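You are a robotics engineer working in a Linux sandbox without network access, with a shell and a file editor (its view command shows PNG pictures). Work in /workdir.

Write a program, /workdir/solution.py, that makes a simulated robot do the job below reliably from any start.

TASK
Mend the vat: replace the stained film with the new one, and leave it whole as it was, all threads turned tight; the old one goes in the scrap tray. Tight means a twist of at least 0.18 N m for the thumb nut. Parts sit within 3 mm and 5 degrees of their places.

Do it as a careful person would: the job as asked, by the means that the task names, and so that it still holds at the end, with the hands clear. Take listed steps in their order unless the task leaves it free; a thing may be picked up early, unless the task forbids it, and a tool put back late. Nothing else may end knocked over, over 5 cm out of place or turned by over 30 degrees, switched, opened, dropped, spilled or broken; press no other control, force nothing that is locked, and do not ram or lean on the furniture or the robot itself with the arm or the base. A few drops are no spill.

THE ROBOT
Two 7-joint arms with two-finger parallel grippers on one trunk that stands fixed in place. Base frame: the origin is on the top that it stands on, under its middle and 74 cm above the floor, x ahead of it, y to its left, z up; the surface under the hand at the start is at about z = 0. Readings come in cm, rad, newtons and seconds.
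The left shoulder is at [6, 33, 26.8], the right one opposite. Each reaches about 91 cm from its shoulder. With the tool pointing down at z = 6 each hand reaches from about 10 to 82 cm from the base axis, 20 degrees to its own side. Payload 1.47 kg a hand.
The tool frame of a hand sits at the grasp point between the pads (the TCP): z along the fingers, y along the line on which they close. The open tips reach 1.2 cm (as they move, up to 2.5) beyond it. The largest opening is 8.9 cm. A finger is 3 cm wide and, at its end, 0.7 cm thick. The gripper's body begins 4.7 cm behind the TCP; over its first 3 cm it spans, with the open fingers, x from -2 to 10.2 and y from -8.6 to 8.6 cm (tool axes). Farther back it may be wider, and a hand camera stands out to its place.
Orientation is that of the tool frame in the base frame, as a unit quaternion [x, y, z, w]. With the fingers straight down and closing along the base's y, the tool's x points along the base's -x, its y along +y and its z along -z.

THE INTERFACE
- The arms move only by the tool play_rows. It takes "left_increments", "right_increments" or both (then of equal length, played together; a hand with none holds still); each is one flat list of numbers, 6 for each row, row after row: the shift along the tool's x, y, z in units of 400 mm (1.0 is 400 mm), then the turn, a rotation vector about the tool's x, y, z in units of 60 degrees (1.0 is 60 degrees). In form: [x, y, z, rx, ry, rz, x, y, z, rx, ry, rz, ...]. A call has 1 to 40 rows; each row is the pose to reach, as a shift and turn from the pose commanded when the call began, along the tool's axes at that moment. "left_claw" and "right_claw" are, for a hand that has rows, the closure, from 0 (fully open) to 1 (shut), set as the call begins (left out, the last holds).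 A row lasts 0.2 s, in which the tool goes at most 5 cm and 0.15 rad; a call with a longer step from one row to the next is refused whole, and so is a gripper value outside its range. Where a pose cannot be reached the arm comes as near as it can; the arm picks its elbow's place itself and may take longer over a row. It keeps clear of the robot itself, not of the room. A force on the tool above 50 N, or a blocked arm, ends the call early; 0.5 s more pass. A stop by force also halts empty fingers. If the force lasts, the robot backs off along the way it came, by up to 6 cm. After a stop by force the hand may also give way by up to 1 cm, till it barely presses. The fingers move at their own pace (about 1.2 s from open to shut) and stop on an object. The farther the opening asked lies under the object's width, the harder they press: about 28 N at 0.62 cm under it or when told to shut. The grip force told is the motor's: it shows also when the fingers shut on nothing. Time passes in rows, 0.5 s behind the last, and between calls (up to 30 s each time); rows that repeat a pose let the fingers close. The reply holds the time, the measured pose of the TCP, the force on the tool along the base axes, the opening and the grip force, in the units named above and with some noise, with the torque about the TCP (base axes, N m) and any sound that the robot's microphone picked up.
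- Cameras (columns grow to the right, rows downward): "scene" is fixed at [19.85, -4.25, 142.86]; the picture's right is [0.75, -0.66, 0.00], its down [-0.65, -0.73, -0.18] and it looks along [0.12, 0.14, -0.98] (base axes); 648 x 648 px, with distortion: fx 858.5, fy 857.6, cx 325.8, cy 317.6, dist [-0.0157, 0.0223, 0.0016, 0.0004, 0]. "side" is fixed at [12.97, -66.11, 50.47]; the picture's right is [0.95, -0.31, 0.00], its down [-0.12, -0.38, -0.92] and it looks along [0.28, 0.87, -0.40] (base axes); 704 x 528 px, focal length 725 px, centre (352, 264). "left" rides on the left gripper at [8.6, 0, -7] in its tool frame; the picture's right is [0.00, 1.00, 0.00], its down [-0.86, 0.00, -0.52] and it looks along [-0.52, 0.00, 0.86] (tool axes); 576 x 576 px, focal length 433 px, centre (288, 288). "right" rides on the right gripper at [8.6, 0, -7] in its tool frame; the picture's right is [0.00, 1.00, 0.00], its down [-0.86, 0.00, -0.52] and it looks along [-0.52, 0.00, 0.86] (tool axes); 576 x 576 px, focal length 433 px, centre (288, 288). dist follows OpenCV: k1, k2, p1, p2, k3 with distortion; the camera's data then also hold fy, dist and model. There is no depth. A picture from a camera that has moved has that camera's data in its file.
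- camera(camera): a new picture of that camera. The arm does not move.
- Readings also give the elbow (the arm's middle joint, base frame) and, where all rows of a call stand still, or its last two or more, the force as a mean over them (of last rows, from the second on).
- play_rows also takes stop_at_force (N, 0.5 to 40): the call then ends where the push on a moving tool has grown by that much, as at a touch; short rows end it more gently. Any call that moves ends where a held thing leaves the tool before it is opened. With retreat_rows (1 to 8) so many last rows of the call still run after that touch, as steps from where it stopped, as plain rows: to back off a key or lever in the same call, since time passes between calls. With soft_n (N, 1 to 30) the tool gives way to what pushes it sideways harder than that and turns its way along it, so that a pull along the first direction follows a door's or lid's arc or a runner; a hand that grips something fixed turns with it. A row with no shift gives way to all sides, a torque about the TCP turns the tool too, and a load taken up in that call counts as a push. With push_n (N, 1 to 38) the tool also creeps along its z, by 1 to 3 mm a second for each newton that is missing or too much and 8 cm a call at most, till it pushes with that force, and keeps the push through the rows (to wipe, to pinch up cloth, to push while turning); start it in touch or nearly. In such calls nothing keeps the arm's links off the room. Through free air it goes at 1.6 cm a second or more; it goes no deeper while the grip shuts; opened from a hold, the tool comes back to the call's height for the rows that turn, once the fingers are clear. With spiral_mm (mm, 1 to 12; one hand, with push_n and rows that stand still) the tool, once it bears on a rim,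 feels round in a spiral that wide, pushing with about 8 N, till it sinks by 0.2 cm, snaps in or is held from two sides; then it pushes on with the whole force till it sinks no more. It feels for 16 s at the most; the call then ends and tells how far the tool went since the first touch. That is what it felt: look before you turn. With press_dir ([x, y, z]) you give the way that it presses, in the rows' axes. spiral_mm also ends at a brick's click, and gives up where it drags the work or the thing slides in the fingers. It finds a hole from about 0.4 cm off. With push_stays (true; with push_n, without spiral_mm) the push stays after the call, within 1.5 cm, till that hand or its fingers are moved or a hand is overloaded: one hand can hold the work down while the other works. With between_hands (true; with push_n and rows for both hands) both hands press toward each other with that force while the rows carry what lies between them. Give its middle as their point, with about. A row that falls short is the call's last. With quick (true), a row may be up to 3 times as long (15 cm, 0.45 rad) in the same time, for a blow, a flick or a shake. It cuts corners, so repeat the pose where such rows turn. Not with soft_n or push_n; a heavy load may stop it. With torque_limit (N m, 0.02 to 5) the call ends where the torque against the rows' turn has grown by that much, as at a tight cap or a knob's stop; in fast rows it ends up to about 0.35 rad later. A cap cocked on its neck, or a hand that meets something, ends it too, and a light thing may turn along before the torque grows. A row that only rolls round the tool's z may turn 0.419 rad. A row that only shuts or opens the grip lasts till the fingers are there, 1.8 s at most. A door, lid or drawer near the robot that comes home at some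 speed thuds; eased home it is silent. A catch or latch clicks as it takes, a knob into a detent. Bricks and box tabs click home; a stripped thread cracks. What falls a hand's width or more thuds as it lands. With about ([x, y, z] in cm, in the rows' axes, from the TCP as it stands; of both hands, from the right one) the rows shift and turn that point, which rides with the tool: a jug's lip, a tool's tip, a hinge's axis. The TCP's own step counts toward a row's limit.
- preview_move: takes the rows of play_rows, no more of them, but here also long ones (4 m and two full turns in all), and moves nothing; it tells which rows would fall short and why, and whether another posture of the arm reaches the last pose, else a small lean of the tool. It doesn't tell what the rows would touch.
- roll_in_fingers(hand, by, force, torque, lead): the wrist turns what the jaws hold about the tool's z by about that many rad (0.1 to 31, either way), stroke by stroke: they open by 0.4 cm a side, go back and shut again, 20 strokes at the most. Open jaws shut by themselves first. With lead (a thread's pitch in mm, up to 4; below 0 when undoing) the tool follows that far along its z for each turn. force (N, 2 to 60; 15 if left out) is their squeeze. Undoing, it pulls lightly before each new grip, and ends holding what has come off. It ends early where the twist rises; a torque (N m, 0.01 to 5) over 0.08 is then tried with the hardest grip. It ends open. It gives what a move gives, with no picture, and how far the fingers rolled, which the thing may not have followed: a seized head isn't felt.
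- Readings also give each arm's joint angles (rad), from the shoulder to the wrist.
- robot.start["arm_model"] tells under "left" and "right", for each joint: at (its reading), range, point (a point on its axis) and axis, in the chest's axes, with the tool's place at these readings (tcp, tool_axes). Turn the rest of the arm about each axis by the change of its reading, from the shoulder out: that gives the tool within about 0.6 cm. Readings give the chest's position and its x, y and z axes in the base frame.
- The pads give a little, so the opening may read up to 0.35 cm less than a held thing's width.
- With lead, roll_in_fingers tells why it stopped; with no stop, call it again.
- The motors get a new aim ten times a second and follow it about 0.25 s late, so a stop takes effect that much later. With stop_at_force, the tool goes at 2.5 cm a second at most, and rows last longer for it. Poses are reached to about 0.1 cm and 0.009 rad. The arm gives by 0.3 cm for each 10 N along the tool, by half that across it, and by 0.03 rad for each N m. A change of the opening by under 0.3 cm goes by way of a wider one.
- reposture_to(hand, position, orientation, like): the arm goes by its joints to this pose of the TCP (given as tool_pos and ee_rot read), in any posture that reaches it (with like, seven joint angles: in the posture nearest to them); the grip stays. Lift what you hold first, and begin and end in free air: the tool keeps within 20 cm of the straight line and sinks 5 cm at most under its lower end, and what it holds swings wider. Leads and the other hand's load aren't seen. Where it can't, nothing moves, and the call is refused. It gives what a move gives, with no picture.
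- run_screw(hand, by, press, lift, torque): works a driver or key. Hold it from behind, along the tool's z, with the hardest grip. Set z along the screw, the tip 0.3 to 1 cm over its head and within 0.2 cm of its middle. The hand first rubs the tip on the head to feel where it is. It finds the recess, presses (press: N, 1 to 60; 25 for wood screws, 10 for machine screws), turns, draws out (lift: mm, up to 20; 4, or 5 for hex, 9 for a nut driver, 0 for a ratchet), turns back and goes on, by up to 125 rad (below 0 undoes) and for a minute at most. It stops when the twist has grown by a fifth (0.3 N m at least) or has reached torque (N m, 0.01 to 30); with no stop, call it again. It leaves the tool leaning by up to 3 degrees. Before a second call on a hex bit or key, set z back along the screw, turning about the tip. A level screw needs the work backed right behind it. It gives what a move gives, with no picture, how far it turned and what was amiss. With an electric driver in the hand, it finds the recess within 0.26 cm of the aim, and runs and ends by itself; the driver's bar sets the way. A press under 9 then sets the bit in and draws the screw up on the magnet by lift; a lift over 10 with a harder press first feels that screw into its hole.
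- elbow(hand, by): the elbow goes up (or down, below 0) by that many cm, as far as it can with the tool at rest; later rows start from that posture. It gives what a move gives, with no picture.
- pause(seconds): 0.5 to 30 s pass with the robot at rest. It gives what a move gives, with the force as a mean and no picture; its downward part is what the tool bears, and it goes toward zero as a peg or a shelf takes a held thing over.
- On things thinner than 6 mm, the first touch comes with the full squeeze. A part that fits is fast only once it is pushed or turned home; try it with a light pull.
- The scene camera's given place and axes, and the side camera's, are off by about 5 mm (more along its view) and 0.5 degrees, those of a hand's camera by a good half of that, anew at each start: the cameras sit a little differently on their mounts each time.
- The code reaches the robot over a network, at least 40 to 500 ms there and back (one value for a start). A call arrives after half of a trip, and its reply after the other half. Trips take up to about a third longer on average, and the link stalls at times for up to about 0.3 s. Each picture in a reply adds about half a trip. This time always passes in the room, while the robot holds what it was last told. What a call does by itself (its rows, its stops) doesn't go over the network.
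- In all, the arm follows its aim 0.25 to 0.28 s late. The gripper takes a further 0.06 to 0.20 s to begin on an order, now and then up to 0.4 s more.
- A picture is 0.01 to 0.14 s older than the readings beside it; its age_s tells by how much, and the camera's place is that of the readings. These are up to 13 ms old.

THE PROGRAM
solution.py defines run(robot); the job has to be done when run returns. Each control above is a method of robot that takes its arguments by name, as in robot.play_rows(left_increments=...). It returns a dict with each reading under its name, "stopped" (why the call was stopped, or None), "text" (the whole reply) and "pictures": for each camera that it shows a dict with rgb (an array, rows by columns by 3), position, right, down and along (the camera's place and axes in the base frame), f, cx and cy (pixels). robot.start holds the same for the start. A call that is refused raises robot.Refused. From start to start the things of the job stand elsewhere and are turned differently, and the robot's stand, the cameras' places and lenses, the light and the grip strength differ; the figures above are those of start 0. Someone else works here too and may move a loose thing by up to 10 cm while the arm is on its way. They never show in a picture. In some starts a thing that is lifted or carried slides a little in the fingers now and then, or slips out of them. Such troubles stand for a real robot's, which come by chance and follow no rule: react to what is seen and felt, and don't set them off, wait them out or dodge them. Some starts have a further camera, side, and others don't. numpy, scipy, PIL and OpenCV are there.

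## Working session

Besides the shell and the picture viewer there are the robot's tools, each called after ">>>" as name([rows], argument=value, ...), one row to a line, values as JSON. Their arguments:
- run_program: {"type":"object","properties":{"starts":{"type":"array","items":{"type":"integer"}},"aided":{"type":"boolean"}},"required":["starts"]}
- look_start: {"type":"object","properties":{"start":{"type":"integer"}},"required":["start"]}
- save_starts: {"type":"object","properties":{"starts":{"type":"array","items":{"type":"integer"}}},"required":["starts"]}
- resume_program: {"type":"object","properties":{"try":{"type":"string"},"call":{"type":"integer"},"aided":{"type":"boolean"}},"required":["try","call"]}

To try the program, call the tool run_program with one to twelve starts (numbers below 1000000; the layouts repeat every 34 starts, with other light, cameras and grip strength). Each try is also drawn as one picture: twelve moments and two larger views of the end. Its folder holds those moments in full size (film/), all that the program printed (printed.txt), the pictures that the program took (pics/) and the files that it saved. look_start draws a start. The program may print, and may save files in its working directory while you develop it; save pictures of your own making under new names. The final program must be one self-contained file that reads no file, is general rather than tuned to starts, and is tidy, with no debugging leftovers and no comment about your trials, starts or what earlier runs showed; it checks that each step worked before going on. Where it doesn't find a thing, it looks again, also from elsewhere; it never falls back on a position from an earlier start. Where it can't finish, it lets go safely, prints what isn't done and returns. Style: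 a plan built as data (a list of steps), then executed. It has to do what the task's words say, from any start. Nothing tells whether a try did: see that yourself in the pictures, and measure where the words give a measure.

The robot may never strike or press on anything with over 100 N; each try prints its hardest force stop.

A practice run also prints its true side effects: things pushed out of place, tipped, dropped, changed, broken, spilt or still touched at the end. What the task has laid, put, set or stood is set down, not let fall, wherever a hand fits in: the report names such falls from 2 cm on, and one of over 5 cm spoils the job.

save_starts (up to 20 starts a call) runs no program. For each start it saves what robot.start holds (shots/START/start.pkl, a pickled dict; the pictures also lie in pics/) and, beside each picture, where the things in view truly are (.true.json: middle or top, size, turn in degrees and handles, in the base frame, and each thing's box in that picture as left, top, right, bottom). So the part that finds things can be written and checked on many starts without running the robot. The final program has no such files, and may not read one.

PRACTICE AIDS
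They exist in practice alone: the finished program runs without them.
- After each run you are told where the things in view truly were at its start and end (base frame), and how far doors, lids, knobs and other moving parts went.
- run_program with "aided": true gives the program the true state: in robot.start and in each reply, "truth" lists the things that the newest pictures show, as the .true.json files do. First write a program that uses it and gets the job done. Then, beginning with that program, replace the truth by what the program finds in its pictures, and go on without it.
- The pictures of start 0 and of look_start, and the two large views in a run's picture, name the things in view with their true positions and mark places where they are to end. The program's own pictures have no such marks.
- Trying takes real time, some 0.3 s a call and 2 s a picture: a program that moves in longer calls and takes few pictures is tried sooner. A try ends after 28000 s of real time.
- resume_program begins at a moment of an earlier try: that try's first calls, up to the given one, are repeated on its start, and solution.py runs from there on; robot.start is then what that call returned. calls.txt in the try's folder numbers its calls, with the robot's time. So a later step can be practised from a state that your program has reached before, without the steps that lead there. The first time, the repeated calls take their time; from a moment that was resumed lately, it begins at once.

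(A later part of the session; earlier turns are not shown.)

>>> run_program(starts=[135,136,137,138,139,140,141,142,143,144,145,146])

```text
start 135: the program ran to its end; ended at 859 s after 478 calls; force stops 0; side effects: none; picture: runs/033_start135/film.png
truly, at the start (base frame, cm): vat foot middle [15.6, -10.6, 2.5], turned -119.0 degrees; new film middle [24.0, -32.1, 0.5], turned -8.0 degrees; seal frame middle [15.6, -10.6, 2.2], turned -119.0 degrees; vat wall middle [15.6, -10.6, 4.0], turned -119.0 degrees; thumb nut middle [19.9, -2.8, 5.3], turned -119.0 degrees; thumb nut middle [11.3, -18.5, 5.3], turned -119.0 degrees; stained film middle [15.6, -10.6, 1.4], turned -119.0 degrees; scrap tray top [34.6, 14.5, 0.4], turned 0.0 degrees; vat leaflet middle [55.6, -19.8, 13.3], turned -94.0 degrees; scrap tray middle [34.6, 14.5, 1.3], turned 0.0 degrees; radar scanner middle [39.4, -54.5, 0.8], turned -93.0 degrees; deckhouse middle [47.1, -63.0, 1.7], turned -91.0 degrees; life raft middle [33.1, -55.5, 1.1], turned -92.0 degrees; crane jib middle [39.7, -62.7, 1.2], turned -92.0 degrees; smoke stack middle [33.1, -62.5, 2.0], turned -81.0 degrees; towing post middle [25.6, -55.5, 1.4], turned -86.0 degrees
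truly, at the end (base frame, cm): vat foot middle [15.5, -10.2, 2.5], turned -119.0 degrees; new film middle [15.6, -10.2, 1.3], turned 61.0 degrees; seal frame middle [15.5, -10.2, 2.2], turned -119.0 degrees; vat wall middle [15.5, -10.2, 4.0], turned -119.0 degrees; thumb nut middle [19.9, -2.4, 5.3], turned -119.0 degrees; thumb nut middle [11.1, -18.1, 5.3], turned -84.0 degrees; stained film middle [34.7, 15.4, 0.9], turned -180.0 degrees; scrap tray top [34.6, 14.5, 0.4], turned 0.0 degrees; battery pack middle [18.8, 52.0, 1.1], turned -101.0 degrees; vent cap middle [28.3, 52.0, 1.3], turned -90.0 degrees; towing post middle [25.6, -55.5, 1.4], turned -86.0 degrees; life raft middle [33.1, -55.5, 1.1], turned -92.0 degrees; bollard middle [25.6, -62.5, 1.0], turned -102.0 degrees; charcoal cartridge middle [36.8, 58.0, 2.9], turned -90.0 degrees; smoke stack middle [33.1, -62.5, 2.0], turned -81.0 degrees; crane post middle [25.6, -69.5, 2.2], turned -101.0 degrees
The vat is mended.

start 136: the program ran to its end; ended at 1021 s after 515 calls; force stops 0; side effects: none; picture: runs/033_start136/film.png
truly, at the start (base frame, cm): vat foot middle [15.3, 13.7, 2.5], turned -59.0 degrees; new film middle [36.1, -1.7, 0.5], turned 18.0 degrees; seal frame middle [15.3, 13.7, 2.2], turned -59.0 degrees; vat wall middle [15.3, 13.7, 4.0], turned -59.0 degrees; thumb nut middle [10.7, 21.4, 5.3], turned -59.0 degrees; thumb nut middle [19.9, 5.9, 5.3], turned -59.0 degrees; stained film middle [15.3, 13.7, 1.4], turned -59.0 degrees; scrap tray top [34.6, 44.5, 0.4], turned 0.0 degrees; vat leaflet middle [62.1, 2.9, 13.3], turned -91.0 degrees; scrap tray middle [34.6, 44.5, 1.3], turned 0.0 degrees; radar scanner middle [39.4, -24.5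, 0.8], turned -93.0 degrees; life raft middle [33.1, -25.5, 1.1], turned -92.0 degrees; deckhouse middle [47.1, -33.0, 1.7], turned -91.0 degrees
truly, at the end (base frame, cm): vat foot middle [15.2, 13.7, 2.5], turned -60.0 degrees; new film middle [15.2, 13.7, 1.3], turned -60.0 degrees; seal frame middle [15.2, 13.7, 2.2], turned -60.0 degrees; vat wall middle [15.2, 13.7, 4.0], turned -60.0 degrees; thumb nut middle [10.7, 21.5, 5.3], turned 91.0 degrees; thumb nut middle [19.7, 5.9, 5.3], turned 109.0 degrees; stained film middle [34.3, 43.6, 0.9], turned 0.0 degrees; scrap tray top [34.6, 44.5, 0.4], turned 0.0 degrees; tug hull middle [30.1, -64.0, 3.7], turned -90.0 degrees; crane post middle [25.6, -39.5, 2.2], turned -101.0 degrees; scrap tray middle [34.6, 44.5, 1.3], turned 0.0 degrees; anchor windlass middle [33.1, -39.5, 1.2], turned -89.0 degrees; mast middle [39.6, -41.5, 2.6], turned -88.0 degrees; bollard middle [25.6, -32.5, 1.0], turned -102.0 degrees; smoke stack middle [33.1, -32.5, 2.0], turned -81.0 degrees; crane jib middle [39.7, -32.7, 1.2], turned -92.0 degrees
take off the seal: the left hand did not arrive: stopped in row 11 (left hand): the held thing left the tool; the commanded pose is now the measured one
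lay the stained film in the scrap tray: the stained film has left the fingers
The vat is mended.

start 137: the program ran to its end; ended at 875 s after 482 calls; force stops 0; side effects: none; picture: runs/033_start137/film.png
truly, at the start (base frame, cm): vat foot middle [22.7, -10.2, 2.5], turned -124.0 degrees; new film middle [29.3, -40.0, 0.5], turned -4.0 degrees; seal frame middle [22.7, -10.2, 2.2], turned -124.0 degrees; vat wall middle [22.7, -10.2, 4.0], turned -124.0 degrees; thumb nut middle [27.7, -2.7, 5.3], turned -124.0 degrees; thumb nut middle [17.6, -17.6, 5.3], turned -124.0 degrees; stained film middle [22.7, -10.2, 1.4], turned -124.0 degrees; scrap tray top [34.6, 14.5, 0.4], turned 0.0 degrees; vat leaflet middle [53.1, -24.5, 13.3], turned -95.0 degrees; scrap tray middle [34.6, 14.5, 1.3], turned 0.0 degrees; radar scanner middle [39.4, -54.5, 0.8], turned -93.0 degrees; life raft middle [33.1, -55.5, 1.1], turned -92.0 degrees; towing post middle [25.6, -55.5, 1.4], turned -86.0 degrees
truly, at the end (base frame, cm): vat foot middle [22.6, -10.2, 2.5], turned -124.0 degrees; new film middle [22.7, -10.1, 1.3], turned 56.0 degrees; seal frame middle [22.7, -10.1, 2.2], turned -124.0 degrees; vat wall middle [22.6, -10.1, 4.0], turned -124.0 degrees; thumb nut middle [27.7, -2.7, 5.3], turned -160.0 degrees; thumb nut middle [17.6, -17.6, 5.3], turned -123.0 degrees; stained film middle [34.3, 15.4, 0.9], turned 180.0 degrees; scrap tray top [34.6, 14.5, 0.4], turned 0.0 degrees; towing post middle [25.6, -55.5, 1.4], turned -86.0 degrees; life raft middle [33.1, -55.5, 1.1], turned -92.0 degrees; bollard middle [25.6, -62.5, 1.0], turned -102.0 degrees; smoke stack middle [33.1, -62.5, 2.0], turned -81.0 degrees; crane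 post middle [25.6, -69.5, 2.2], turned -101.0 degrees; radar scanner middle [39.4, -54.5, 0.8], turned -93.0 degrees; anchor windlass middle [33.1, -69.5, 1.2], turned -89.0 degrees; crane jib middle [39.7, -62.7, 1.2], turned -92.0 degrees
put the vat back in its place: the vat did not get to its place
The vat is mended.

start 138: the program ran to its end; ended at 848 s after 463 calls; force stops 0; side effects: none; picture: runs/033_start138/film.png
truly, at the start (base frame, cm): vat foot middle [15.9, -15.1, 2.5], turned -41.0 degrees; new film middle [34.4, -38.8, 0.5], turned 14.0 degrees; seal frame middle [15.9, -15.1, 2.2], turned -41.0 degrees; vat wall middle [15.9, -15.1, 4.0], turned -41.0 degrees; thumb nut middle [9.1, -9.1, 5.3], turned -41.0 degrees; thumb nut middle [22.7, -21.0, 5.3], turned -41.0 degrees; stained film middle [15.9, -15.1, 1.4], turned -41.0 degrees; scrap tray top [34.6, 14.5, 0.4], turned 0.0 degrees; vat leaflet middle [62.1, -5.9, 13.3], turned -94.0 degrees; radar scanner middle [39.4, -54.5, 0.8], turned -93.0 degrees; deckhouse middle [47.1, -63.0, 1.7], turned -91.0 degrees; life raft middle [33.1, -55.5, 1.1], turned -92.0 degrees; crane jib middle [39.7, -62.7, 1.2], turned -92.0 degrees; smoke stack middle [33.1, -62.5, 2.0], turned -81.0 degrees; scrap tray middle [34.6, 14.5, 1.3], turned 0.0 degrees; tug leaflet middle [63.0, -72.0, 13.3], turned -90.0 degrees
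truly, at the end (base frame, cm): vat foot middle [15.9, -14.9, 2.5], turned -40.0 degrees; new film middle [15.9, -14.9, 1.3], turned -41.0 degrees; seal frame middle [15.9, -14.9, 2.2], turned -41.0 degrees; vat wall middle [15.9, -14.9, 4.0], turned -40.0 degrees; thumb nut middle [9.0, -9.0, 5.3], turned 127.0 degrees; thumb nut middle [22.7, -20.7, 5.3], turned -169.0 degrees; stained film middle [34.4, 15.5, 0.9], turned 0.0 degrees; scrap tray top [34.6, 14.5, 0.4], turned 0.0 degrees; towing post middle [25.6, -55.5, 1.4], turned -86.0 degrees; life raft middle [33.1, -55.5, 1.1], turned -92.0 degrees; bollard middle [25.6, -62.5, 1.0], turned -102.0 degrees; smoke stack middle [33.1, -62.5, 2.0], turned -81.0 degrees; crane post middle [25.6, -69.5, 2.2], turned -101.0 degrees; radar scanner middle [39.4, -54.5, 0.8], turned -93.0 degrees; anchor windlass middle [33.1, -69.5, 1.2], turned -89.0 degrees; crane jib middle [39.7, -62.7, 1.2], turned -92.0 degrees
The vat is mended.

start 139: the program ran to its end; ended at 799 s after 463 calls; force stops 0; side effects: none; picture: runs/033_start139/film.png
truly, at the start (base frame, cm): vat foot middle [20.8, -14.4, 2.5], turned -110.0 degrees; new film middle [33.7, -43.0, 0.5], turned 11.0 degrees; seal frame middle [20.8, -14.4, 2.2], turned -110.0 degrees; vat wall middle [20.8, -14.4, 4.0], turned -110.0 degrees; thumb nut middle [23.8, -6.0, 5.3], turned -110.0 degrees; thumb nut middle [17.7, -22.9, 5.3], turned -110.0 degrees; stained film middle [20.8, -14.4, 1.4], turned -110.0 degrees; scrap tray top [34.6, 9.5, 0.4], turned 0.0 degrees; scrap tray middle [34.6, 9.5, 1.3], turned 0.0 degrees; vat leaflet middle [56.8, -21.7, 13.3], turned -92.0 degrees; radar scanner middle [39.4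, -59.5, 0.8], turned -93.0 degrees; life raft middle [33.1, -60.5, 1.1], turned -92.0 degrees
truly, at the end (base frame, cm): vat foot middle [20.7, -14.0, 2.5], turned -109.0 degrees; new film middle [20.6, -14.0, 1.3], turned 71.0 degrees; seal frame middle [20.7, -14.0, 2.2], turned -109.0 degrees; vat wall middle [20.7, -14.0, 4.0], turned -110.0 degrees; thumb nut middle [23.7, -5.5, 5.3], turned -78.0 degrees; thumb nut middle [17.7, -22.5, 5.3], turned -71.0 degrees; stained film middle [34.4, 10.5, 0.9], turned -179.0 degrees; scrap tray top [34.6, 9.5, 0.4], turned 0.0 degrees; vent cap middle [28.3, 47.0, 1.3], turned -90.0 degrees; towing post middle [25.6, -60.5, 1.4], turned -86.0 degrees; charcoal cartridge middle [36.8, 53.0, 2.9], turned -90.0 degrees; life raft middle [33.1, -60.5, 1.1], turned -92.0 degrees; filter chassis middle [26.8, 68.0, 1.1], turned -90.0 degrees; radar scanner middle [39.4, -59.5, 0.8], turned -93.0 degrees; crane jib middle [39.7, -67.7, 1.2], turned -92.0 degrees; deckhouse middle [47.1, -68.0, 1.7], turned -91.0 degrees
screw on the second nut: the fingers did not close on the second nut
The vat is mended.

start 140: the program ran to its end; ended at 789 s after 460 calls; force stops 0; side effects: none; picture: runs/033_start140/film.png
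truly, at the start (base frame, cm): vat foot middle [21.2, -10.2, 2.5], turned -113.0 degrees; new film middle [29.7, -30.2, 0.5], turned 10.0 degrees; seal frame middle [21.2, -10.2, 2.2], turned -113.0 degrees; vat wall middle [21.2, -10.2, 4.0], turned -113.0 degrees; thumb nut middle [24.7, -1.9, 5.3], turned -113.0 degrees; thumb nut middle [17.6, -18.5, 5.3], turned -113.0 degrees; stained film middle [21.2, -10.2, 1.4], turned -113.0 degrees; scrap tray top [24.6, 14.5, 0.4], turned 0.0 degrees; vat leaflet middle [53.3, -17.2, 13.3], turned -88.0 degrees; scrap tray middle [24.6, 14.5, 1.3], turned 0.0 degrees
truly, at the end (base frame, cm): vat foot middle [20.7, -10.1, 2.5], turned -113.0 degrees; new film middle [20.7, -10.2, 1.3], turned 67.0 degrees; seal frame middle [20.7, -10.1, 2.2], turned -113.0 degrees; vat wall middle [20.7, -10.1, 4.0], turned -113.0 degrees; thumb nut middle [24.2, -1.8, 5.3], turned 0.0 degrees; thumb nut middle [17.3, -18.4, 5.3], turned -101.0 degrees; stained film middle [24.4, 15.5, 0.9], turned 180.0 degrees; scrap tray top [24.6, 14.5, 0.4], turned 0.0 degrees; charcoal cartridge middle [26.8, 58.0, 2.9], turned -90.0 degrees; vent cap middle [18.3, 52.0, 1.3], turned -90.0 degrees; life raft middle [23.1, -55.5, 1.1], turned -92.0 degrees; towing post middle [15.6, -55.5, 1.4], turned -86.0 degrees; smoke stack middle [23.1, -62.5, 2.0], turned -81.0 degrees; radar scanner middle [29.4, -54.5, 0.8], turned -93.0 degrees; bollard middle [15.6, -62.5, 1.0], turned -102.0 degrees; crane post middle [15.6, -69.5, 2.2], turned -101.0 degrees
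The vat is mended.

start 141: the program ran to its end; ended at 920 s after 460 calls; force stops 0; side effects: none; picture: runs/033_start141/film.png
truly, at the start (base frame, cm): vat foot middle [31.8, 1.9, 2.5], turned -110.0 degrees; new film middle [21.8, -18.9, 0.5], turned -14.0 degrees; seal frame middle [31.8, 1.9, 2.2], turned -110.0 degrees; vat wall middle [31.8, 1.9, 4.0], turned -110.0 degrees; thumb nut middle [34.9, 10.4, 5.3], turned -110.0 degrees; thumb nut middle [28.8, -6.5, 5.3], turned -110.0 degrees; stained film middle [31.8, 1.9, 1.4], turned -110.0 degrees; scrap tray top [34.6, 24.5, 0.4], turned 0.0 degrees; vat leaflet middle [58.8, -8.5, 13.3], turned -86.0 degrees; scrap tray middle [34.6, 24.5, 1.3], turned 0.0 degrees
truly, at the end (base frame, cm): vat foot middle [31.8, 1.9, 2.5], turned -110.0 degrees; new film middle [31.7, 1.9, 1.3], turned 70.0 degrees; seal frame middle [31.7, 1.9, 2.2], turned -110.0 degrees; vat wall middle [31.8, 1.9, 4.0], turned -110.0 degrees; thumb nut middle [34.8, 10.4, 5.3], turned -122.0 degrees; thumb nut middle [28.7, -6.6, 5.3], turned 129.0 degrees; stained film middle [34.3, 25.5, 0.9], turned 180.0 degrees; scrap tray top [34.6, 24.5, 0.4], turned 0.0 degrees; crane post middle [25.6, -59.5, 2.2], turned -101.0 degrees; bollard middle [25.6, -52.5, 1.0], turned -102.0 degrees; towing post middle [25.6, -45.5, 1.4], turned -86.0 degrees; smoke stack middle [33.1, -52.5, 2.0], turned -81.0 degrees; battery pack middle [18.8, 62.0, 1.1], turned -101.0 degrees; vent cap middle [28.3, 62.0, 1.3], turned -90.0 degrees; life raft middle [33.1, -45.5, 1.1], turned -92.0 degrees; crane jib middle [39.7, -52.7, 1.2], turned -92.0 degrees
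The vat is mended.

start 142: the program ran to its end; ended at 1339 s after 706 calls; force stops 0; side effects: none; picture: runs/033_start142/film.png
truly, at the start (base frame, cm): vat foot middle [16.1, -6.0, 2.5], turned -73.0 degrees; new film middle [38.6, -31.4, 0.5], turned 11.0 degrees; seal frame middle [16.1, -6.0, 2.2], turned -73.0 degrees; vat wall middle [16.1, -6.0, 4.0], turned -73.0 degrees; thumb nut middle [13.5, 2.6, 5.3], turned -73.0 degrees; thumb nut middle [18.8, -14.6, 5.3], turned -73.0 degrees; stained film middle [16.1, -6.0, 1.4], turned -73.0 degrees; scrap tray top [34.6, 19.5, 0.4], turned 0.0 degrees; scrap tray middle [34.6, 19.5, 1.3], turned 0.0 degrees; vat leaflet middle [62.1, -10.6, 13.3], turned -90.0 degrees
truly, at the end (base frame, cm): vat foot middle [16.6, -6.0, 2.5], turned -73.0 degrees; new film middle [16.6, -6.0, 1.3], turned 107.0 degrees; seal frame middle [16.6, -6.0, 2.2], turned -73.0 degrees; vat wall middle [16.6, -6.0, 4.0], turned -73.0 degrees; thumb nut middle [13.9, 2.6, 5.3], turned 43.0 degrees; thumb nut middle [19.2, -14.6, 5.3], turned 40.0 degrees; stained film middle [34.4, 20.4, 0.9], turned 180.0 degrees; scrap tray top [34.6, 19.5, 0.4], turned 0.0 degrees; towing post middle [25.6, -50.5, 1.4], turned -86.0 degrees; bollard middle [25.6, -57.5, 1.0], turned -102.0 degrees; smoke stack middle [33.1, -57.5, 2.0], turned -81.0 degrees; crane post middle [25.6, -64.5, 2.2], turned -101.0 degrees; life raft middle [33.1, -50.5, 1.1], turned -92.0 degrees; anchor windlass middle [33.1, -64.5, 1.2], turned -89.0 degrees; radar scanner middle [39.4, -49.5, 0.8], turned -93.0 degrees; crane jib middle [39.7, -57.7, 1.2], turned -92.0 degrees
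lay the stained film in the scrap tray: the stained film has left the fingers
lay the stained film in the scrap tray: the stained film is not where it was
lay the stained film in the scrap tray: the right hand met something on its way down
lay the stained film in the scrap tray: the foot is nowhere to be seen
lay the stained film in the scrap tray: the foot is nowhere to be seen
lay the stained film in the scrap tray: the foot is nowhere to be seen
lay the stained film in the scrap tray: the foot is nowhere to be seen
The vat is mended.

start 143: the program ran to its end; ended at 808 s after 426 calls; force stops 0; side effects: none; picture: runs/033_start143/film.png
truly, at the start (base frame, cm): vat foot middle [21.2, -7.4, 2.5], turned -83.0 degrees; new film middle [24.0, -36.9, 0.5], turned 9.0 degrees; seal frame middle [21.2, -7.4, 2.2], turned -83.0 degrees; vat wall middle [21.2, -7.4, 4.0], turned -83.0 degrees; thumb nut middle [20.0, 1.5, 5.3], turned -83.0 degrees; thumb nut middle [22.3, -16.3, 5.3], turned -83.0 degrees; stained film middle [21.2, -7.4, 1.4], turned -83.0 degrees; scrap tray top [34.6, 14.5, 0.4], turned 0.0 degrees; scrap tray middle [34.6, 14.5, 1.3], turned 0.0 degrees; vat leaflet middle [58.3, -19.2, 13.3], turned -80.0 degrees
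truly, at the end (base frame, cm): vat foot middle [21.3, -7.7, 2.5], turned -83.0 degrees; new film middle [21.3, -7.7, 1.3], turned 97.0 degrees; seal frame middle [21.3, -7.6, 2.2], turned -83.0 degrees; vat wall middle [21.4, -7.7, 4.0], turned -83.0 degrees; thumb nut middle [20.3, 1.3, 5.3], turned 43.0 degrees; thumb nut middle [22.4, -16.6, 5.3], turned -62.0 degrees; stained film middle [34.4, 15.5, 0.9], turned 180.0 degrees; scrap tray top [34.6, 14.5, 0.4], turned 0.0 degrees; battery pack middle [18.8, 52.0, 1.1], turned -101.0 degrees; vent cap middle [28.3, 52.0, 1.3], turned -90.0 degrees; towing post middle [25.6, -55.5, 1.4], turned -86.0 degrees; life raft middle [33.1, -55.5, 1.1], turned -92.0 degrees; bollard middle [25.6, -62.5, 1.0], turned -102.0 degrees; charcoal cartridge middle [36.8, 58.0, 2.9], turned -90.0 degrees; radar scanner middle [39.4, -54.5, 0.8], turned -93.0 degrees; crane jib middle [39.7, -62.7, 1.2], turned -92.0 degrees
The vat is mended.

start 144: the program ran to its end; ended at 1040 s after 528 calls; force stops 0; side effects: none; picture: runs/033_start144/film.png
truly, at the start (base frame, cm): vat foot middle [26.0, -16.6, 2.5], turned -125.0 degrees; new film middle [22.4, -42.1, 0.5], turned 10.0 degrees; seal frame middle [26.0, -16.6, 2.2], turned -125.0 degrees; vat wall middle [26.0, -16.6, 4.0], turned -125.0 degrees; thumb nut middle [31.2, -9.2, 5.3], turned -125.0 degrees; thumb nut middle [20.9, -24.0, 5.3], turned -125.0 degrees; stained film middle [26.0, -16.6, 1.4], turned -125.0 degrees; scrap tray top [24.6, 14.5, 0.4], turned 0.0 degrees; vat leaflet middle [50.4, -12.6, 13.3], turned -93.0 degrees; scrap tray middle [24.6, 14.5, 1.3], turned 0.0 degrees; radar scanner middle [29.4, -54.5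, 0.8], turned -93.0 degrees
truly, at the end (base frame, cm): vat foot middle [26.2, -16.2, 2.5], turned -124.0 degrees; new film middle [26.3, -16.2, 1.3], turned 55.0 degrees; seal frame middle [26.3, -16.2, 2.2], turned -124.0 degrees; vat wall middle [26.3, -16.2, 4.0], turned -124.0 degrees; thumb nut middle [31.3, -8.8, 5.3], turned 8.0 degrees; thumb nut middle [21.1, -23.6, 5.3], turned -133.0 degrees; stained film middle [24.5, 13.6, 0.9], turned 0.0 degrees; scrap tray top [24.6, 14.5, 0.4], turned 0.0 degrees; charcoal cartridge middle [26.8, 58.0, 2.9], turned -90.0 degrees; life raft middle [23.1, -55.5, 1.1], turned -92.0 degrees; towing post middle [15.6, -55.5, 1.4], turned -86.0 degrees; smoke stack middle [23.1, -62.5, 2.0], turned -81.0 degrees; radar scanner middle [29.4, -54.5, 0.8], turned -93.0 degrees; bollard middle [15.6, -62.5, 1.0], turned -102.0 degrees; crane jib middle [29.7, -62.7, 1.2], turned -92.0 degrees; crane post middle [15.6, -69.5, 2.2], turned -101.0 degrees
The vat is mended.

start 145: the program ran to its end; ended at 759 s after 442 calls; force stops 0; side effects: none; picture: runs/033_start145/film.png
truly, at the start (base frame, cm): vat foot middle [18.9, -10.9, 2.5], turned -78.0 degrees; new film middle [31.8, -22.2, 0.5], turned 29.0 degrees; seal frame middle [18.9, -10.9, 2.2], turned -78.0 degrees; vat wall middle [18.9, -10.9, 4.0], turned -78.0 degrees; thumb nut middle [17.0, -2.1, 5.3], turned -78.0 degrees; thumb nut middle [20.8, -19.7, 5.3], turned -78.0 degrees; stained film middle [18.9, -10.9, 1.4], turned -78.0 degrees; scrap tray top [34.6, 24.5, 0.4], turned 0.0 degrees; scrap tray middle [34.6, 24.5, 1.3], turned 0.0 degrees; vat leaflet middle [59.7, -8.8, 13.3], turned -88.0 degrees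; radar scanner middle [39.4, -44.5, 0.8], turned -93.0 degrees; life raft middle [33.1, -45.5, 1.1], turned -92.0 degrees; towing post middle [25.6, -45.5, 1.4], turned -86.0 degrees
truly, at the end (base frame, cm): vat foot middle [18.8, -10.5, 2.5], turned -77.0 degrees; new film middle [18.8, -10.5, 1.3], turned 103.0 degrees; seal frame middle [18.8, -10.5, 2.2], turned -77.0 degrees; vat wall middle [18.9, -10.6, 4.0], turned -77.0 degrees; thumb nut middle [16.8, -1.8, 5.3], turned -21.0 degrees; thumb nut middle [20.8, -19.3, 5.3], turned 61.0 degrees; stained film middle [34.3, 25.5, 0.9], turned -179.0 degrees; scrap tray top [34.6, 24.5, 0.4], turned 0.0 degrees; crane post middle [25.6, -59.5, 2.2], turned -101.0 degrees; bollard middle [25.6, -52.5, 1.0], turned -102.0 degrees; towing post middle [25.6, -45.5, 1.4], turned -86.0 degrees; smoke stack middle [33.1, -52.5, 2.0], turned -81.0 degrees; battery pack middle [18.8, 62.0, 1.1], turned -101.0 degrees; vent cap middle [28.3, 62.0, 1.3], turned -90.0 degrees; life raft middle [33.1, -45.5, 1.1], turned -92.0 degrees; crane jib middle [39.7, -52.7, 1.2], turned -92.0 degrees
The vat is mended.

start 146: the program ran to its end; ended at 848 s after 471 calls; force stops 0; side effects: none; picture: runs/033_start146/film.png
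truly, at the start (base frame, cm): vat foot middle [22.0, -17.8, 2.5], turned -115.0 degrees; new film middle [34.0, -39.6, 0.5], turned 12.0 degrees; seal frame middle [22.0, -17.8, 2.2], turned -115.0 degrees; vat wall middle [22.0, -17.8, 4.0], turned -115.0 degrees; thumb nut middle [25.7, -9.6, 5.3], turned -115.0 degrees; thumb nut middle [18.2, -25.9, 5.3], turned -115.0 degrees; stained film middle [22.0, -17.8, 1.4], turned -115.0 degrees; scrap tray top [34.6, 14.5, 0.4], turned 0.0 degrees; vat leaflet middle [59.0, -21.5, 13.3], turned -91.0 degrees; scrap tray middle [34.6, 14.5, 1.3], turned 0.0 degrees; radar scanner middle [39.4, -54.5, 0.8], turned -93.0 degrees; life raft middle [33.1, -55.5, 1.1], turned -92.0 degrees; towing post middle [25.6, -55.5, 1.4], turned -86.0 degrees; smoke stack middle [33.1, -62.5, 2.0], turned -81.0 degrees; deckhouse middle [47.1, -63.0, 1.7], turned -91.0 degrees; crane jib middle [39.7, -62.7, 1.2], turned -92.0 degrees
truly, at the end (base frame, cm): vat foot middle [22.1, -17.7, 2.5], turned -115.0 degrees; new film middle [22.1, -17.7, 1.3], turned 66.0 degrees; seal frame middle [22.1, -17.6, 2.2], turned -115.0 degrees; vat wall middle [22.1, -17.7, 4.0], turned -114.0 degrees; thumb nut middle [25.8, -9.5, 5.3], turned -88.0 degrees; thumb nut middle [18.3, -25.9, 5.3], turned -68.0 degrees; stained film middle [34.5, 15.5, 0.9], turned -180.0 degrees; scrap tray top [34.6, 14.5, 0.4], turned 0.0 degrees; vent cap middle [28.3, 52.0, 1.3], turned -90.0 degrees; battery pack middle [18.8, 52.0, 1.1], turned -101.0 degrees; towing post middle [25.6, -55.5, 1.4], turned -86.0 degrees; life raft middle [33.1, -55.5, 1.1], turned -92.0 degrees; bollard middle [25.6, -62.5, 1.0], turned -102.0 degrees; charcoal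 cartridge middle [36.8, 58.0, 2.9], turned -90.0 degrees; smoke stack middle [33.1, -62.5, 2.0], turned -81.0 degrees; crane post middle [25.6, -69.5, 2.2], turned -101.0 degrees
put on the wall: the wall has moved
The vat is mended.
```

```bash
cd /workdir && sed -n 300,505p src/g_job.py
```

```text
        room = self.room
        travel(hand, room, backed(room.pose(name) @ grasp, LOOK_HEIGHT), opening=open_width(name))
        self.confirm(hand, room.unit(name))
        tool = room.pose(name) @ grasp
        if hand.in_reach(straight(hand.pose, tool)) < 1:
            hand.failures.append(tool)
            raise Trouble(f"the {name} is out of the {hand.name} hand's reach")
        hand.move(backed(tool, LOOK_HEIGHT - 3))
        self.descend(hand, raised(tool, 0.25))
        hand.settle(tool, 0.07)

    def take_hold(self, name, targets):
        """Grips the thing so that it can be taken to one of the targets, and returns the hand."""
        cost, hand, grasp = self.grasp_chooser(name)(targets)
        if cost == np.inf:
            raise Trouble(f"no hand can take the {name} to its place")
        self.reach_for(hand, name, grasp)
        hand.set_opening(max(0.0, held_width(name) - 1.0))
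        if abs(hand.opening - held_width(name)) > 0.4:
            self.doubted.append(self.room.unit(name))
            raise Trouble(f"the fingers did not close on the {name}")
        hand.grip = inverse(grasp) if name in NUTS else inverse(hand.pose) @ self.room.pose(name)
        return hand

    def lift(self, hand, name):
        """Lifts the gripped thing; if it is on the studs, it goes straight along them."""
        room, start, resting = self.room, hand.pose, hand.pose @ hand.grip
        hand.load = name
        on_studs = np.linalg.norm((resting - room.seat(name))[:2, 3]) < 0.8
        if on_studs and tilt_of(resting) > 0.03:
            hand.move(levelled(resting) @ inverse(hand.grip), stride=0.2)
        points = apply(resting, SHAPES[name].hull)
        top = STUD_TOP if on_studs else on_floor(room.heights(0.3, without=[name]), points).max()
        rise = top + headroom(name) + 0.2 - points[:, 2].min()
        if hand.feel(raised(hand.pose, rise), 9.0, stride=0.5) and not hand.empty():
            hand.move(start, stride=0.5)
            hand.load = None
            raise Trouble(f"the {name} does not come free")
        room.take(name)
        self.dropped.discard(name)
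        view = self.check_load(hand)
        if on_studs:
            self.confirm(hand, "foot", view)

    def fetch(self, name, targets):
        """Picks the thing up, unless it is held already; returns the hand and the target that suits its grip."""
        hand = self.active
        if hand.load is None:
            if name in NUTS and name in self.room.pile:
                hand = self.unscrew(name)
            else:
                hand = self.take_hold(name, targets)
                self.lift(hand, name)
        heights = self.room.heights(0.4, without=self.room.pile)
        cost, target = self.best_target(hand, name, hand.grip, targets, heights)
        if cost == np.inf:
            raise Trouble(f"the {hand.name} hand cannot take the {name} to its place")
        return hand, target

    def bring_within_reach(self, name, targets):
        """Lays a loose thing down anew if no one grip will take it from where it lies to a target."""
        choose = self.grasp_chooser(name)
        if name in self.room.poses and choose(targets)[0] == np.inf:
            spots = itertools.islice(free_spots(self.room, name, targets[0][:3, 3], {}), 30)
            places = [place for spot in spots for place in placings(name, spot)]
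            costs = [choose([place])[0] + self.grasp_chooser(name, place)(targets)[0] for place in places]
            if min(costs, default=np.inf) < np.inf:
                self.transfer(name, [places[np.argmin(costs)]])

    def carry(self, hand, target, height, exact=False):
        """Brings the load over the target, to this height, and returns a picture from there."""
        travel(hand, self.room, at_height(target, height) @ inverse(hand.grip))
        return self.check_load(hand, exact)

    def let_go(self, hand, name):
        hand.set_opening(open_width(name))
        hand.load = None
        hand.move(backed(hand.pose, LOOK_HEIGHT))

    def set_down(self, hand, target):
        """Lowers the load, which hangs over the target, until it touches, and lets go."""
        name, tool = hand.load, target @ inverse(hand.grip)
        self.descend(hand, raised(tool, 0.9 if name in NUTS else 1.6))
        if not hand.feel(raised(tool, -0.8), 2.0, stride=0.12) or hand.empty():
            raise Trouble(f"the {name} met nothing to stand on")
        self.room.poses[name] = target
        self.let_go(hand, name)
        self.confirm(hand, name)

    def transfer(self, name, targets):
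        """Takes the thing to the one of these poses on the table that suits the hand best."""
        hand, target = self.fetch(name, targets)
        self.carry(hand, target, CARRY_HEIGHT + target[2, 3])
        self.set_down(hand, target)

    def open_spots(self, name, near, turner):
        """Places on the table for a fallen nut, well within reach of the hand that turns it."""
        booked = {other: spot for other, spot in self.booked.items() if other in self.room.pile}
        spots = (spot for spot in free_spots(self.room, name, near, booked)
                 if turner.distance(spot) < 60 and min(hand.distance(spot) for hand in self.hands.values()) > 25)
        return list(itertools.islice(spots, 16))[::2]

    def stand_up(self, name):
        """Gets a fallen nut upright on the bare table, by way of lying in the open if one grip will not do."""
        room = self.room
        steep = [grasp for grasp in righting_grasps(ON_SIDE) if rights_at_once(grasp)]
        for _ in range(4):
            hand = self.active
            if hand.load == name:
                T, askew = hand.pose @ hand.grip, abs(hand.grip[2, 0]) > 0.3 or hand.grip[2, 2] > 0
            else:
                T, askew = room.pose(name), fallen(room.pose(name))
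            if not askew:
                return
            turner, _ = self.best_sweep(name)
            places = [like for spot in self.open_spots(name, T[:3, 3], turner) for like in like_poses(name, spot)]
            hull, heights = hand_hull(NUT_OPENING), room.heights(0.4, without=[name])
            handy = [place for place in places
                     if any(strain(turner, place @ ON_SIDE @ grasp, hull, heights) < 5 for grasp in steep)]
            ways = [places] + [[place @ rest for place in handy] for rest in (ON_SIDE, TIPPING, ON_HEAD)]
            if hand.load is None and on_head(T):
                room.poses[name] = min(like_poses(name, T), key=lambda like: self.grasp_chooser(name, like)(ways[2])[0])
            choose = self.grasp_chooser(name)
            costs = [choose(targets)[0] + detour for targets, detour in zip(ways, (0, 40, 80, 200))]
            note("stand up", T, costs, len(places), len(handy))
            if min(costs) == np.inf:
                raise Trouble(f"no hand can stand the {name} up")
            self.transfer(name, ways[np.argmin(costs)])
        raise Trouble(f"the {name} does not stay upright")

    def uncover(self, name):
        """Puts aside any nut that lies on a loose frame or leans over it."""
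        room = self.room
        for nut in NUTS:
            if name in room.poses and nut in room.poses:
                covered = footprint(room.poses[name], SHAPES[name].bounds(0), 0.3)
                if on_floor(covered, apply(room.poses[nut], SHAPES[nut].hull)).any():
                    self.dropped.add(nut)
                    self.put_aside(nut)

    def move_vat(self, goal):
        """Takes the vat by its wall and moves it: just above the table if both nuts are on, else along it."""
        room = self.room
        hand = self.take_hold("wall", [goal @ pose(SEATS["wall"])])
        grip = inverse(hand.pose) @ room.poses["foot"]
        tool, rise = goal @ inverse(grip), 1.0 if set(NUTS) <= set(room.pile) else 0.1
        if hand.in_reach(straight(hand.pose, tool)) < 1:
            hand.failures.append(hand.pose)
            raise Trouble(f"the {hand.name} hand cannot move the vat that far")
        stopped = hand.play(straight(hand.pose, raised(hand.pose, rise), 0.25))
        stopped = stopped or hand.feel(raised(tool, rise), 15.0, stride=0.5)
        if not stopped:
            hand.settle(raised(tool, 0.7 * rise), 0.1)
        room.note("foot", at_height(levelled(hand.pose @ grip), 0))
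        hand.feel(at_height(hand.pose, tool[2, 3] - 0.1), max(hand.weight(), 0) + 1.5, stride=0.15)
        self.let_go(hand, "wall")
        self.confirm(hand, "foot")
        if stopped:
            self.doubted += list(room.poses)
            raise Trouble("the vat did not get to its place")

    def aim_at_seat(self, hand, view, target):
        """The seat nearest to the target, from the foot's own edges in the picture."""
        room = self.room
        offset = inverse(room.poses["foot"]) @ target
        self.confirm(hand, "foot", view)
        solids = self.hiding(hand, "foot") + [(room.seat(part), SHAPES[part].boxes) for part in room.pile[1:]]
        fit = fit_shape([view], SHAPES["foot"], room.poses["foot"], solids, reaches=(3, 2, 2, 2))
        note("foot alone", fit, step_between(room.poses["foot"], fit.pose))
        if fit.matched > 0.5 and fit.seen > 60:
            room.note("foot", fit.pose)
        return room.poses["foot"] @ offset

    def realign(self, hand, target):
        """Levels a load that has slipped in the fingers, without lowering it; returns the tool pose for the target."""
        old = target @ inverse(hand.grip)
        self.check_load(hand)
        tool, shape = target @ inverse(hand.grip), SHAPES[hand.load]
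        if np.linalg.norm(step_between(old, tool)[3:]) > 0.015:
            top = apply(hand.pose @ hand.grip, shape.hull)[:, 2].max()
            hand.feel(raised(tool, top - shape.top - target[2, 3]), 4.0)
        return tool

    def slip_over_studs(self, hand, target):
        """Works the load down the studs, past their ends and shoulders, until it bears at the target."""
        name = hand.load
        view = self.carry(hand, target, STUD_TOP + headroom(name) + 0.3, exact=True)
        target = self.aim_at_seat(hand, view, target)
        tool = target @ inverse(hand.grip)
        above = raised(tool, STUD_TOP + 0.35 - target[2, 3])
        if not hand.feel(above, 2.5, stride=0.3):
            hand.settle(above, 0.05, lever=0 if name in NUTS else 10)
        radii = list(JIGGLES)
        while radii:
            hand.feel(raised(tool, -0.5), 2.5, stride=0.12)
            before = hand.pose[2, 3]
            hand.jiggle(tool, radii[0])
            note("insert", before - tool[2, 3], step_between(tool, hand.pose))
            if hand.empty():
                raise Trouble(f"the {name} has left the fingers")
            if hand.pose[2, 3] > before - 0.2:
                if hand.pose[2, 3] > tool[2, 3] + 0.4:
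                    tool = self.realign(hand, target)
                if hand.pose[2, 3] < tool[2, 3] + 0.4:
                    return
                radii.pop(0)
```

```bash
cd /workdir && cp -r src src_033 && cat lg.sh && grep -n "STEP\|TROUBLE\|sight\|search\|spot\|held" runs/033_start142/log.txt | sed -n '/lay the stained/,/put on the new film/p' | cut -c1-200 | head -120
```

```text
#!/bin/bash
# lg.sh DIR from to : compact log (TR=1 keeps the truth)
awk -v a="$2" -v b="$3" 'BEGIN{on=(a=="")} {if(a!="" && $0 ~ a) on=1; if(on && b!="" && $0 ~ b && seen) exit; if(on){print; seen=1}}' $1/log.txt | sed -E 's/STOP stopped in row ([0-9]+) \((right|left) hand\): the force on the tool changed.*/TOUCH r\1/; s/ +$//; s/^ +//; s/, /,/g' | if [ -z "$TR" ]; then sed -E 's/^(\[pic [0-9]+ [a-z]+\]).*/\1/'; else cat; fi | cut -c1-${W:-230}
186:STEP lay the stained film in the scrap tray
189:sight foot <22.69 -2.19 0.00 y105.8 t0.0> m0.98 n577 c0.99
195:     399.9 r play15 force=9.0 p [26.33, 0.75, 10.9] psi 106.10 tilt 0.2 F [-0.7, -0.3, 0.5] T [0.0, 0.02, 0.0] op 0.00/23 J [0.7, 0.3, 0.0, -0.8] STOP stopped in row 15 (right hand): the held thin
197:TROUBLE the stained film has left the fingers
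202:sight stained film <23.07 -1.86 2.03 y104.2 t6.5> m0.52 n413 c0.53
203:  search <21.60 -2.76 -0.81 y105.5 t4.7> m0.81 n197 c0.99
206:sight foot <22.71 -2.23 0.00 y105.6 t0.0> m0.51 n609 c0.61
207:  search <22.71 -2.23 0.00 y105.6 t0.0> m0.51 n609 c0.61
210:sight foot <22.77 -2.28 0.00 y105.9 t0.0> m0.61 n579 c0.71
211:  search <22.77 -2.28 0.00 y105.9 t0.0> m0.61 n579 c0.71
214:sight first nut <15.87 12.96 0.00 y67.5 t0.0> m0.87 n110 c0.98
215:  search <15.87 12.96 0.00 y-0.0 t0.0> m0.87 n109 c0.98
218:sight second nut <35.04 -7.00 0.00 y45.0 t0.0> m0.90 n110 c0.98
219:  search <35.05 -7.00 0.00 y-0.0 t0.0> m0.91 n108 c0.98
222:sight stained film <21.46 -3.00 -1.19 y104.9 t6.6> m0.62 n239 c0.08
223:  search <29.79 -1.92 3.63 y105.4 t20.2> m0.67 n159 c0.66
224:TROUBLE the stained film is not where it was
229:sight stained film <21.58 -2.76 -1.73 y104.5 t19.1> m0.76 n235 c0.84
230:  search <22.02 -2.15 0.84 y104.0 t14.1> m0.44 n362 c0.88
233:sight stained film <21.91 -3.30 -0.91 y105.8 t18.6> m0.74 n255 c0.99
234:  search <21.78 -2.13 -0.35 y105.8 t1.4> m0.66 n171 c0.97
237:TROUBLE the right hand met something on its way down
242:sight foot <22.65 -2.19 0.00 y105.5 t0.0> m0.46 n505 c0.65
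243:  search None
246:sight foot <22.76 -2.30 0.00 y105.7 t0.0> m0.55 n507 c0.43
247:  search <22.74 -2.31 0.00 y105.4 t0.0> m0.57 n506 c0.43
251:sight foot <22.68 -2.22 0.00 y105.6 t0.0> m0.51 n501 c0.70
252:  search <22.68 -2.22 0.00 y105.7 t0.0> m0.52 n501 c0.73
255:spot foot <37.76 -17.06 0.75 y20.6 t0.0> m0.53 n442 c0.65
259:spot foot None
262:spot foot <22.50 -2.68 -0.67 y106.6 t0.0> m0.66 n439 c0.72
266:spot foot <22.77 -2.19 0.11 y105.6 t0.0> m0.51 n540 c0.63
269:spot foot None
273:spot foot None
274:TROUBLE the foot is nowhere to be seen
280:sight foot <22.64 -2.19 0.00 y105.5 t0.0> m0.46 n505 c0.63
281:  search None
284:sight foot <22.75 -2.30 0.00 y105.7 t0.0> m0.59 n507 c0.43
285:  search <22.73 -2.31 0.00 y105.5 t0.0> m0.59 n506 c0.43
289:sight foot <22.72 -2.22 0.00 y105.7 t0.0> m0.51 n504 c0.62
290:  search <22.76 -2.19 0.00 y105.2 t0.0> m0.49 n512 c0.60
293:spot foot <37.08 -17.08 -0.41 y20.0 t0.0> m0.63 n430 c0.56
297:spot foot None
300:spot foot <22.64 -2.63 -0.37 y106.5 t0.0> m0.60 n507 c0.63
304:spot foot <22.76 -2.19 0.10 y105.5 t0.0> m0.51 n539 c0.64
307:spot foot None
311:spot foot None
312:TROUBLE the foot is nowhere to be seen
318:sight foot <22.66 -2.21 0.00 y105.6 t0.0> m0.45 n505 c0.67
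319:  search <22.68 -2.25 0.00 y105.7 t0.0> m0.44 n504 c0.68
322:sight foot <22.75 -2.31 0.00 y105.7 t0.0> m0.56 n507 c0.43
323:  search <22.73 -2.32 0.00 y105.4 t0.0> m0.57 n506 c0.43
327:sight foot <22.69 -2.26 0.00 y105.7 t0.0> m0.53 n501 c0.76
328:  search <22.69 -2.26 0.00 y105.7 t0.0> m0.53 n501 c0.76
331:spot foot <37.08 -17.09 -0.37 y19.9 t0.0> m0.66 n438 c0.61
335:spot foot None
338:spot foot None
342:spot foot <22.77 -2.18 0.10 y105.5 t0.0> m0.51 n536 c0.64
345:spot foot None
349:spot foot None
350:TROUBLE the foot is nowhere to be seen
356:sight foot <22.62 -2.22 0.00 y105.6 t0.0> m0.44 n505 c0.65
357:  search <22.63 -2.23 0.00 y105.6 t0.0> m0.43 n504 c0.66
360:sight foot <22.77 -2.30 0.00 y105.7 t0.0> m0.57 n507 c0.43
361:  search <22.73 -2.32 0.00 y105.2 t0.0> m0.60 n509 c0.43
365:sight foot <22.69 -2.23 0.00 y105.7 t0.0> m0.51 n501 c0.62
366:  search <22.74 -2.20 0.00 y105.1 t0.0> m0.49 n510 c0.60
369:spot foot <37.10 -16.92 -0.28 y20.1 t0.0> m0.60 n382 c0.62
373:spot foot None
376:spot foot <23.34 -2.46 1.02 y106.7 t0.0> m0.53 n611 c0.55
380:spot foot <22.76 -2.20 0.08 y105.6 t0.0> m0.51 n541 c0.63
383:spot foot None
387:spot foot None
388:TROUBLE the foot is nowhere to be seen
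394:sight foot <22.66 -2.22 0.00 y105.6 t0.0> m0.45 n505 c0.66
395:  search <22.66 -2.23 0.00 y105.6 t0.0> m0.44 n504 c0.66
398:sight foot <22.74 -2.29 0.00 y105.7 t0.0> m0.55 n507 c0.43
399:  search <22.72 -2.30 0.00 y105.4 t0.0> m0.58 n506 c0.43
403:sight foot <22.68 -2.22 0.00 y105.7 t0.0> m0.49 n501 c0.71
404:  search <22.68 -2.22 0.00 y105.7 t0.0> m0.49 n501 c0.75
407:spot foot <37.08 -17.10 -0.22 y19.6 t0.0> m0.67 n434 c0.70
411:spot foot None
414:spot foot <22.23 -2.69 -1.15 y106.5 t0.0> m0.66 n416 c0.76
419:sight tray <34.69 19.62 -0.00 y-0.5 t0.0> m0.98 n232 c1.00
422:sight first nut <15.86 12.97 0.00 y67.5 t0.0> m0.88 n108 c0.98
423:  search <15.86 12.97 0.00 y-0.0 t0.0> m0.89 n108 c0.98
426:sight second nut <35.03 -6.97 0.00 y45.0 t0.0> m0.93 n129 c0.86
427:  search <35.03 -6.96 0.00 y0.0 t0.0> m0.91 n128 c0.86
430:sight wall <36.93 -17.08 0.00 y19.5 t0.0> m0.96 n473 c0.99
433:sight stained film <23.09 -2.65 0.43 y103.0 t18.7> m0.43 n305 c0.06
434:  search <23.35 -2.12 4.64 y101.9 t6.2> m0.49 n405 c0.59
437:sight stained film <22.11 -2.48 -0.01 y105.9 t2.4> m0.43 n251 c0.09
438:  search <21.41 -2.21 2.66 y102.1 t7.0> m0.37 n405 c0.46
442:sight stained film <22.87 -2.85 1.68 y109.9 t20.5> m0.37 n346 c0.17
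443:  search <22.80 -2.16 4.82 y106.0 t42.2> m0.86 n413 c0.99
446:sight stained film <22.77 -2.11 4.79 y106.2 t41.6> m0.95 n350 c0.99
455:held stained film <22.84 -2.03 11.28 y105.7 t1.0> m0.95 n214 c0.99 (-0.00 0.05 -0.02 | 0.89 -0.47 0.14)
456:sight foot <22.72 -2.18 0.00 y105.9 t0.0> m0.90 n172 c0.96
459:held stained film <34.60 20.60 5.28 y-0.3 t0.5> m0.94 n212 c0.99 (0.02 -0.07 -0.01 | 0.04 -0.07 -0.06)
460:sight tray <34.47 19.47 -0.00 y-0.5 t0.0> m0.91 n50 c0.99
466:sight stained film <34.47 20.40 0.40 y-0.8 t0.0> m0.97 n350 c0.99
467:STEP put on the new film
```

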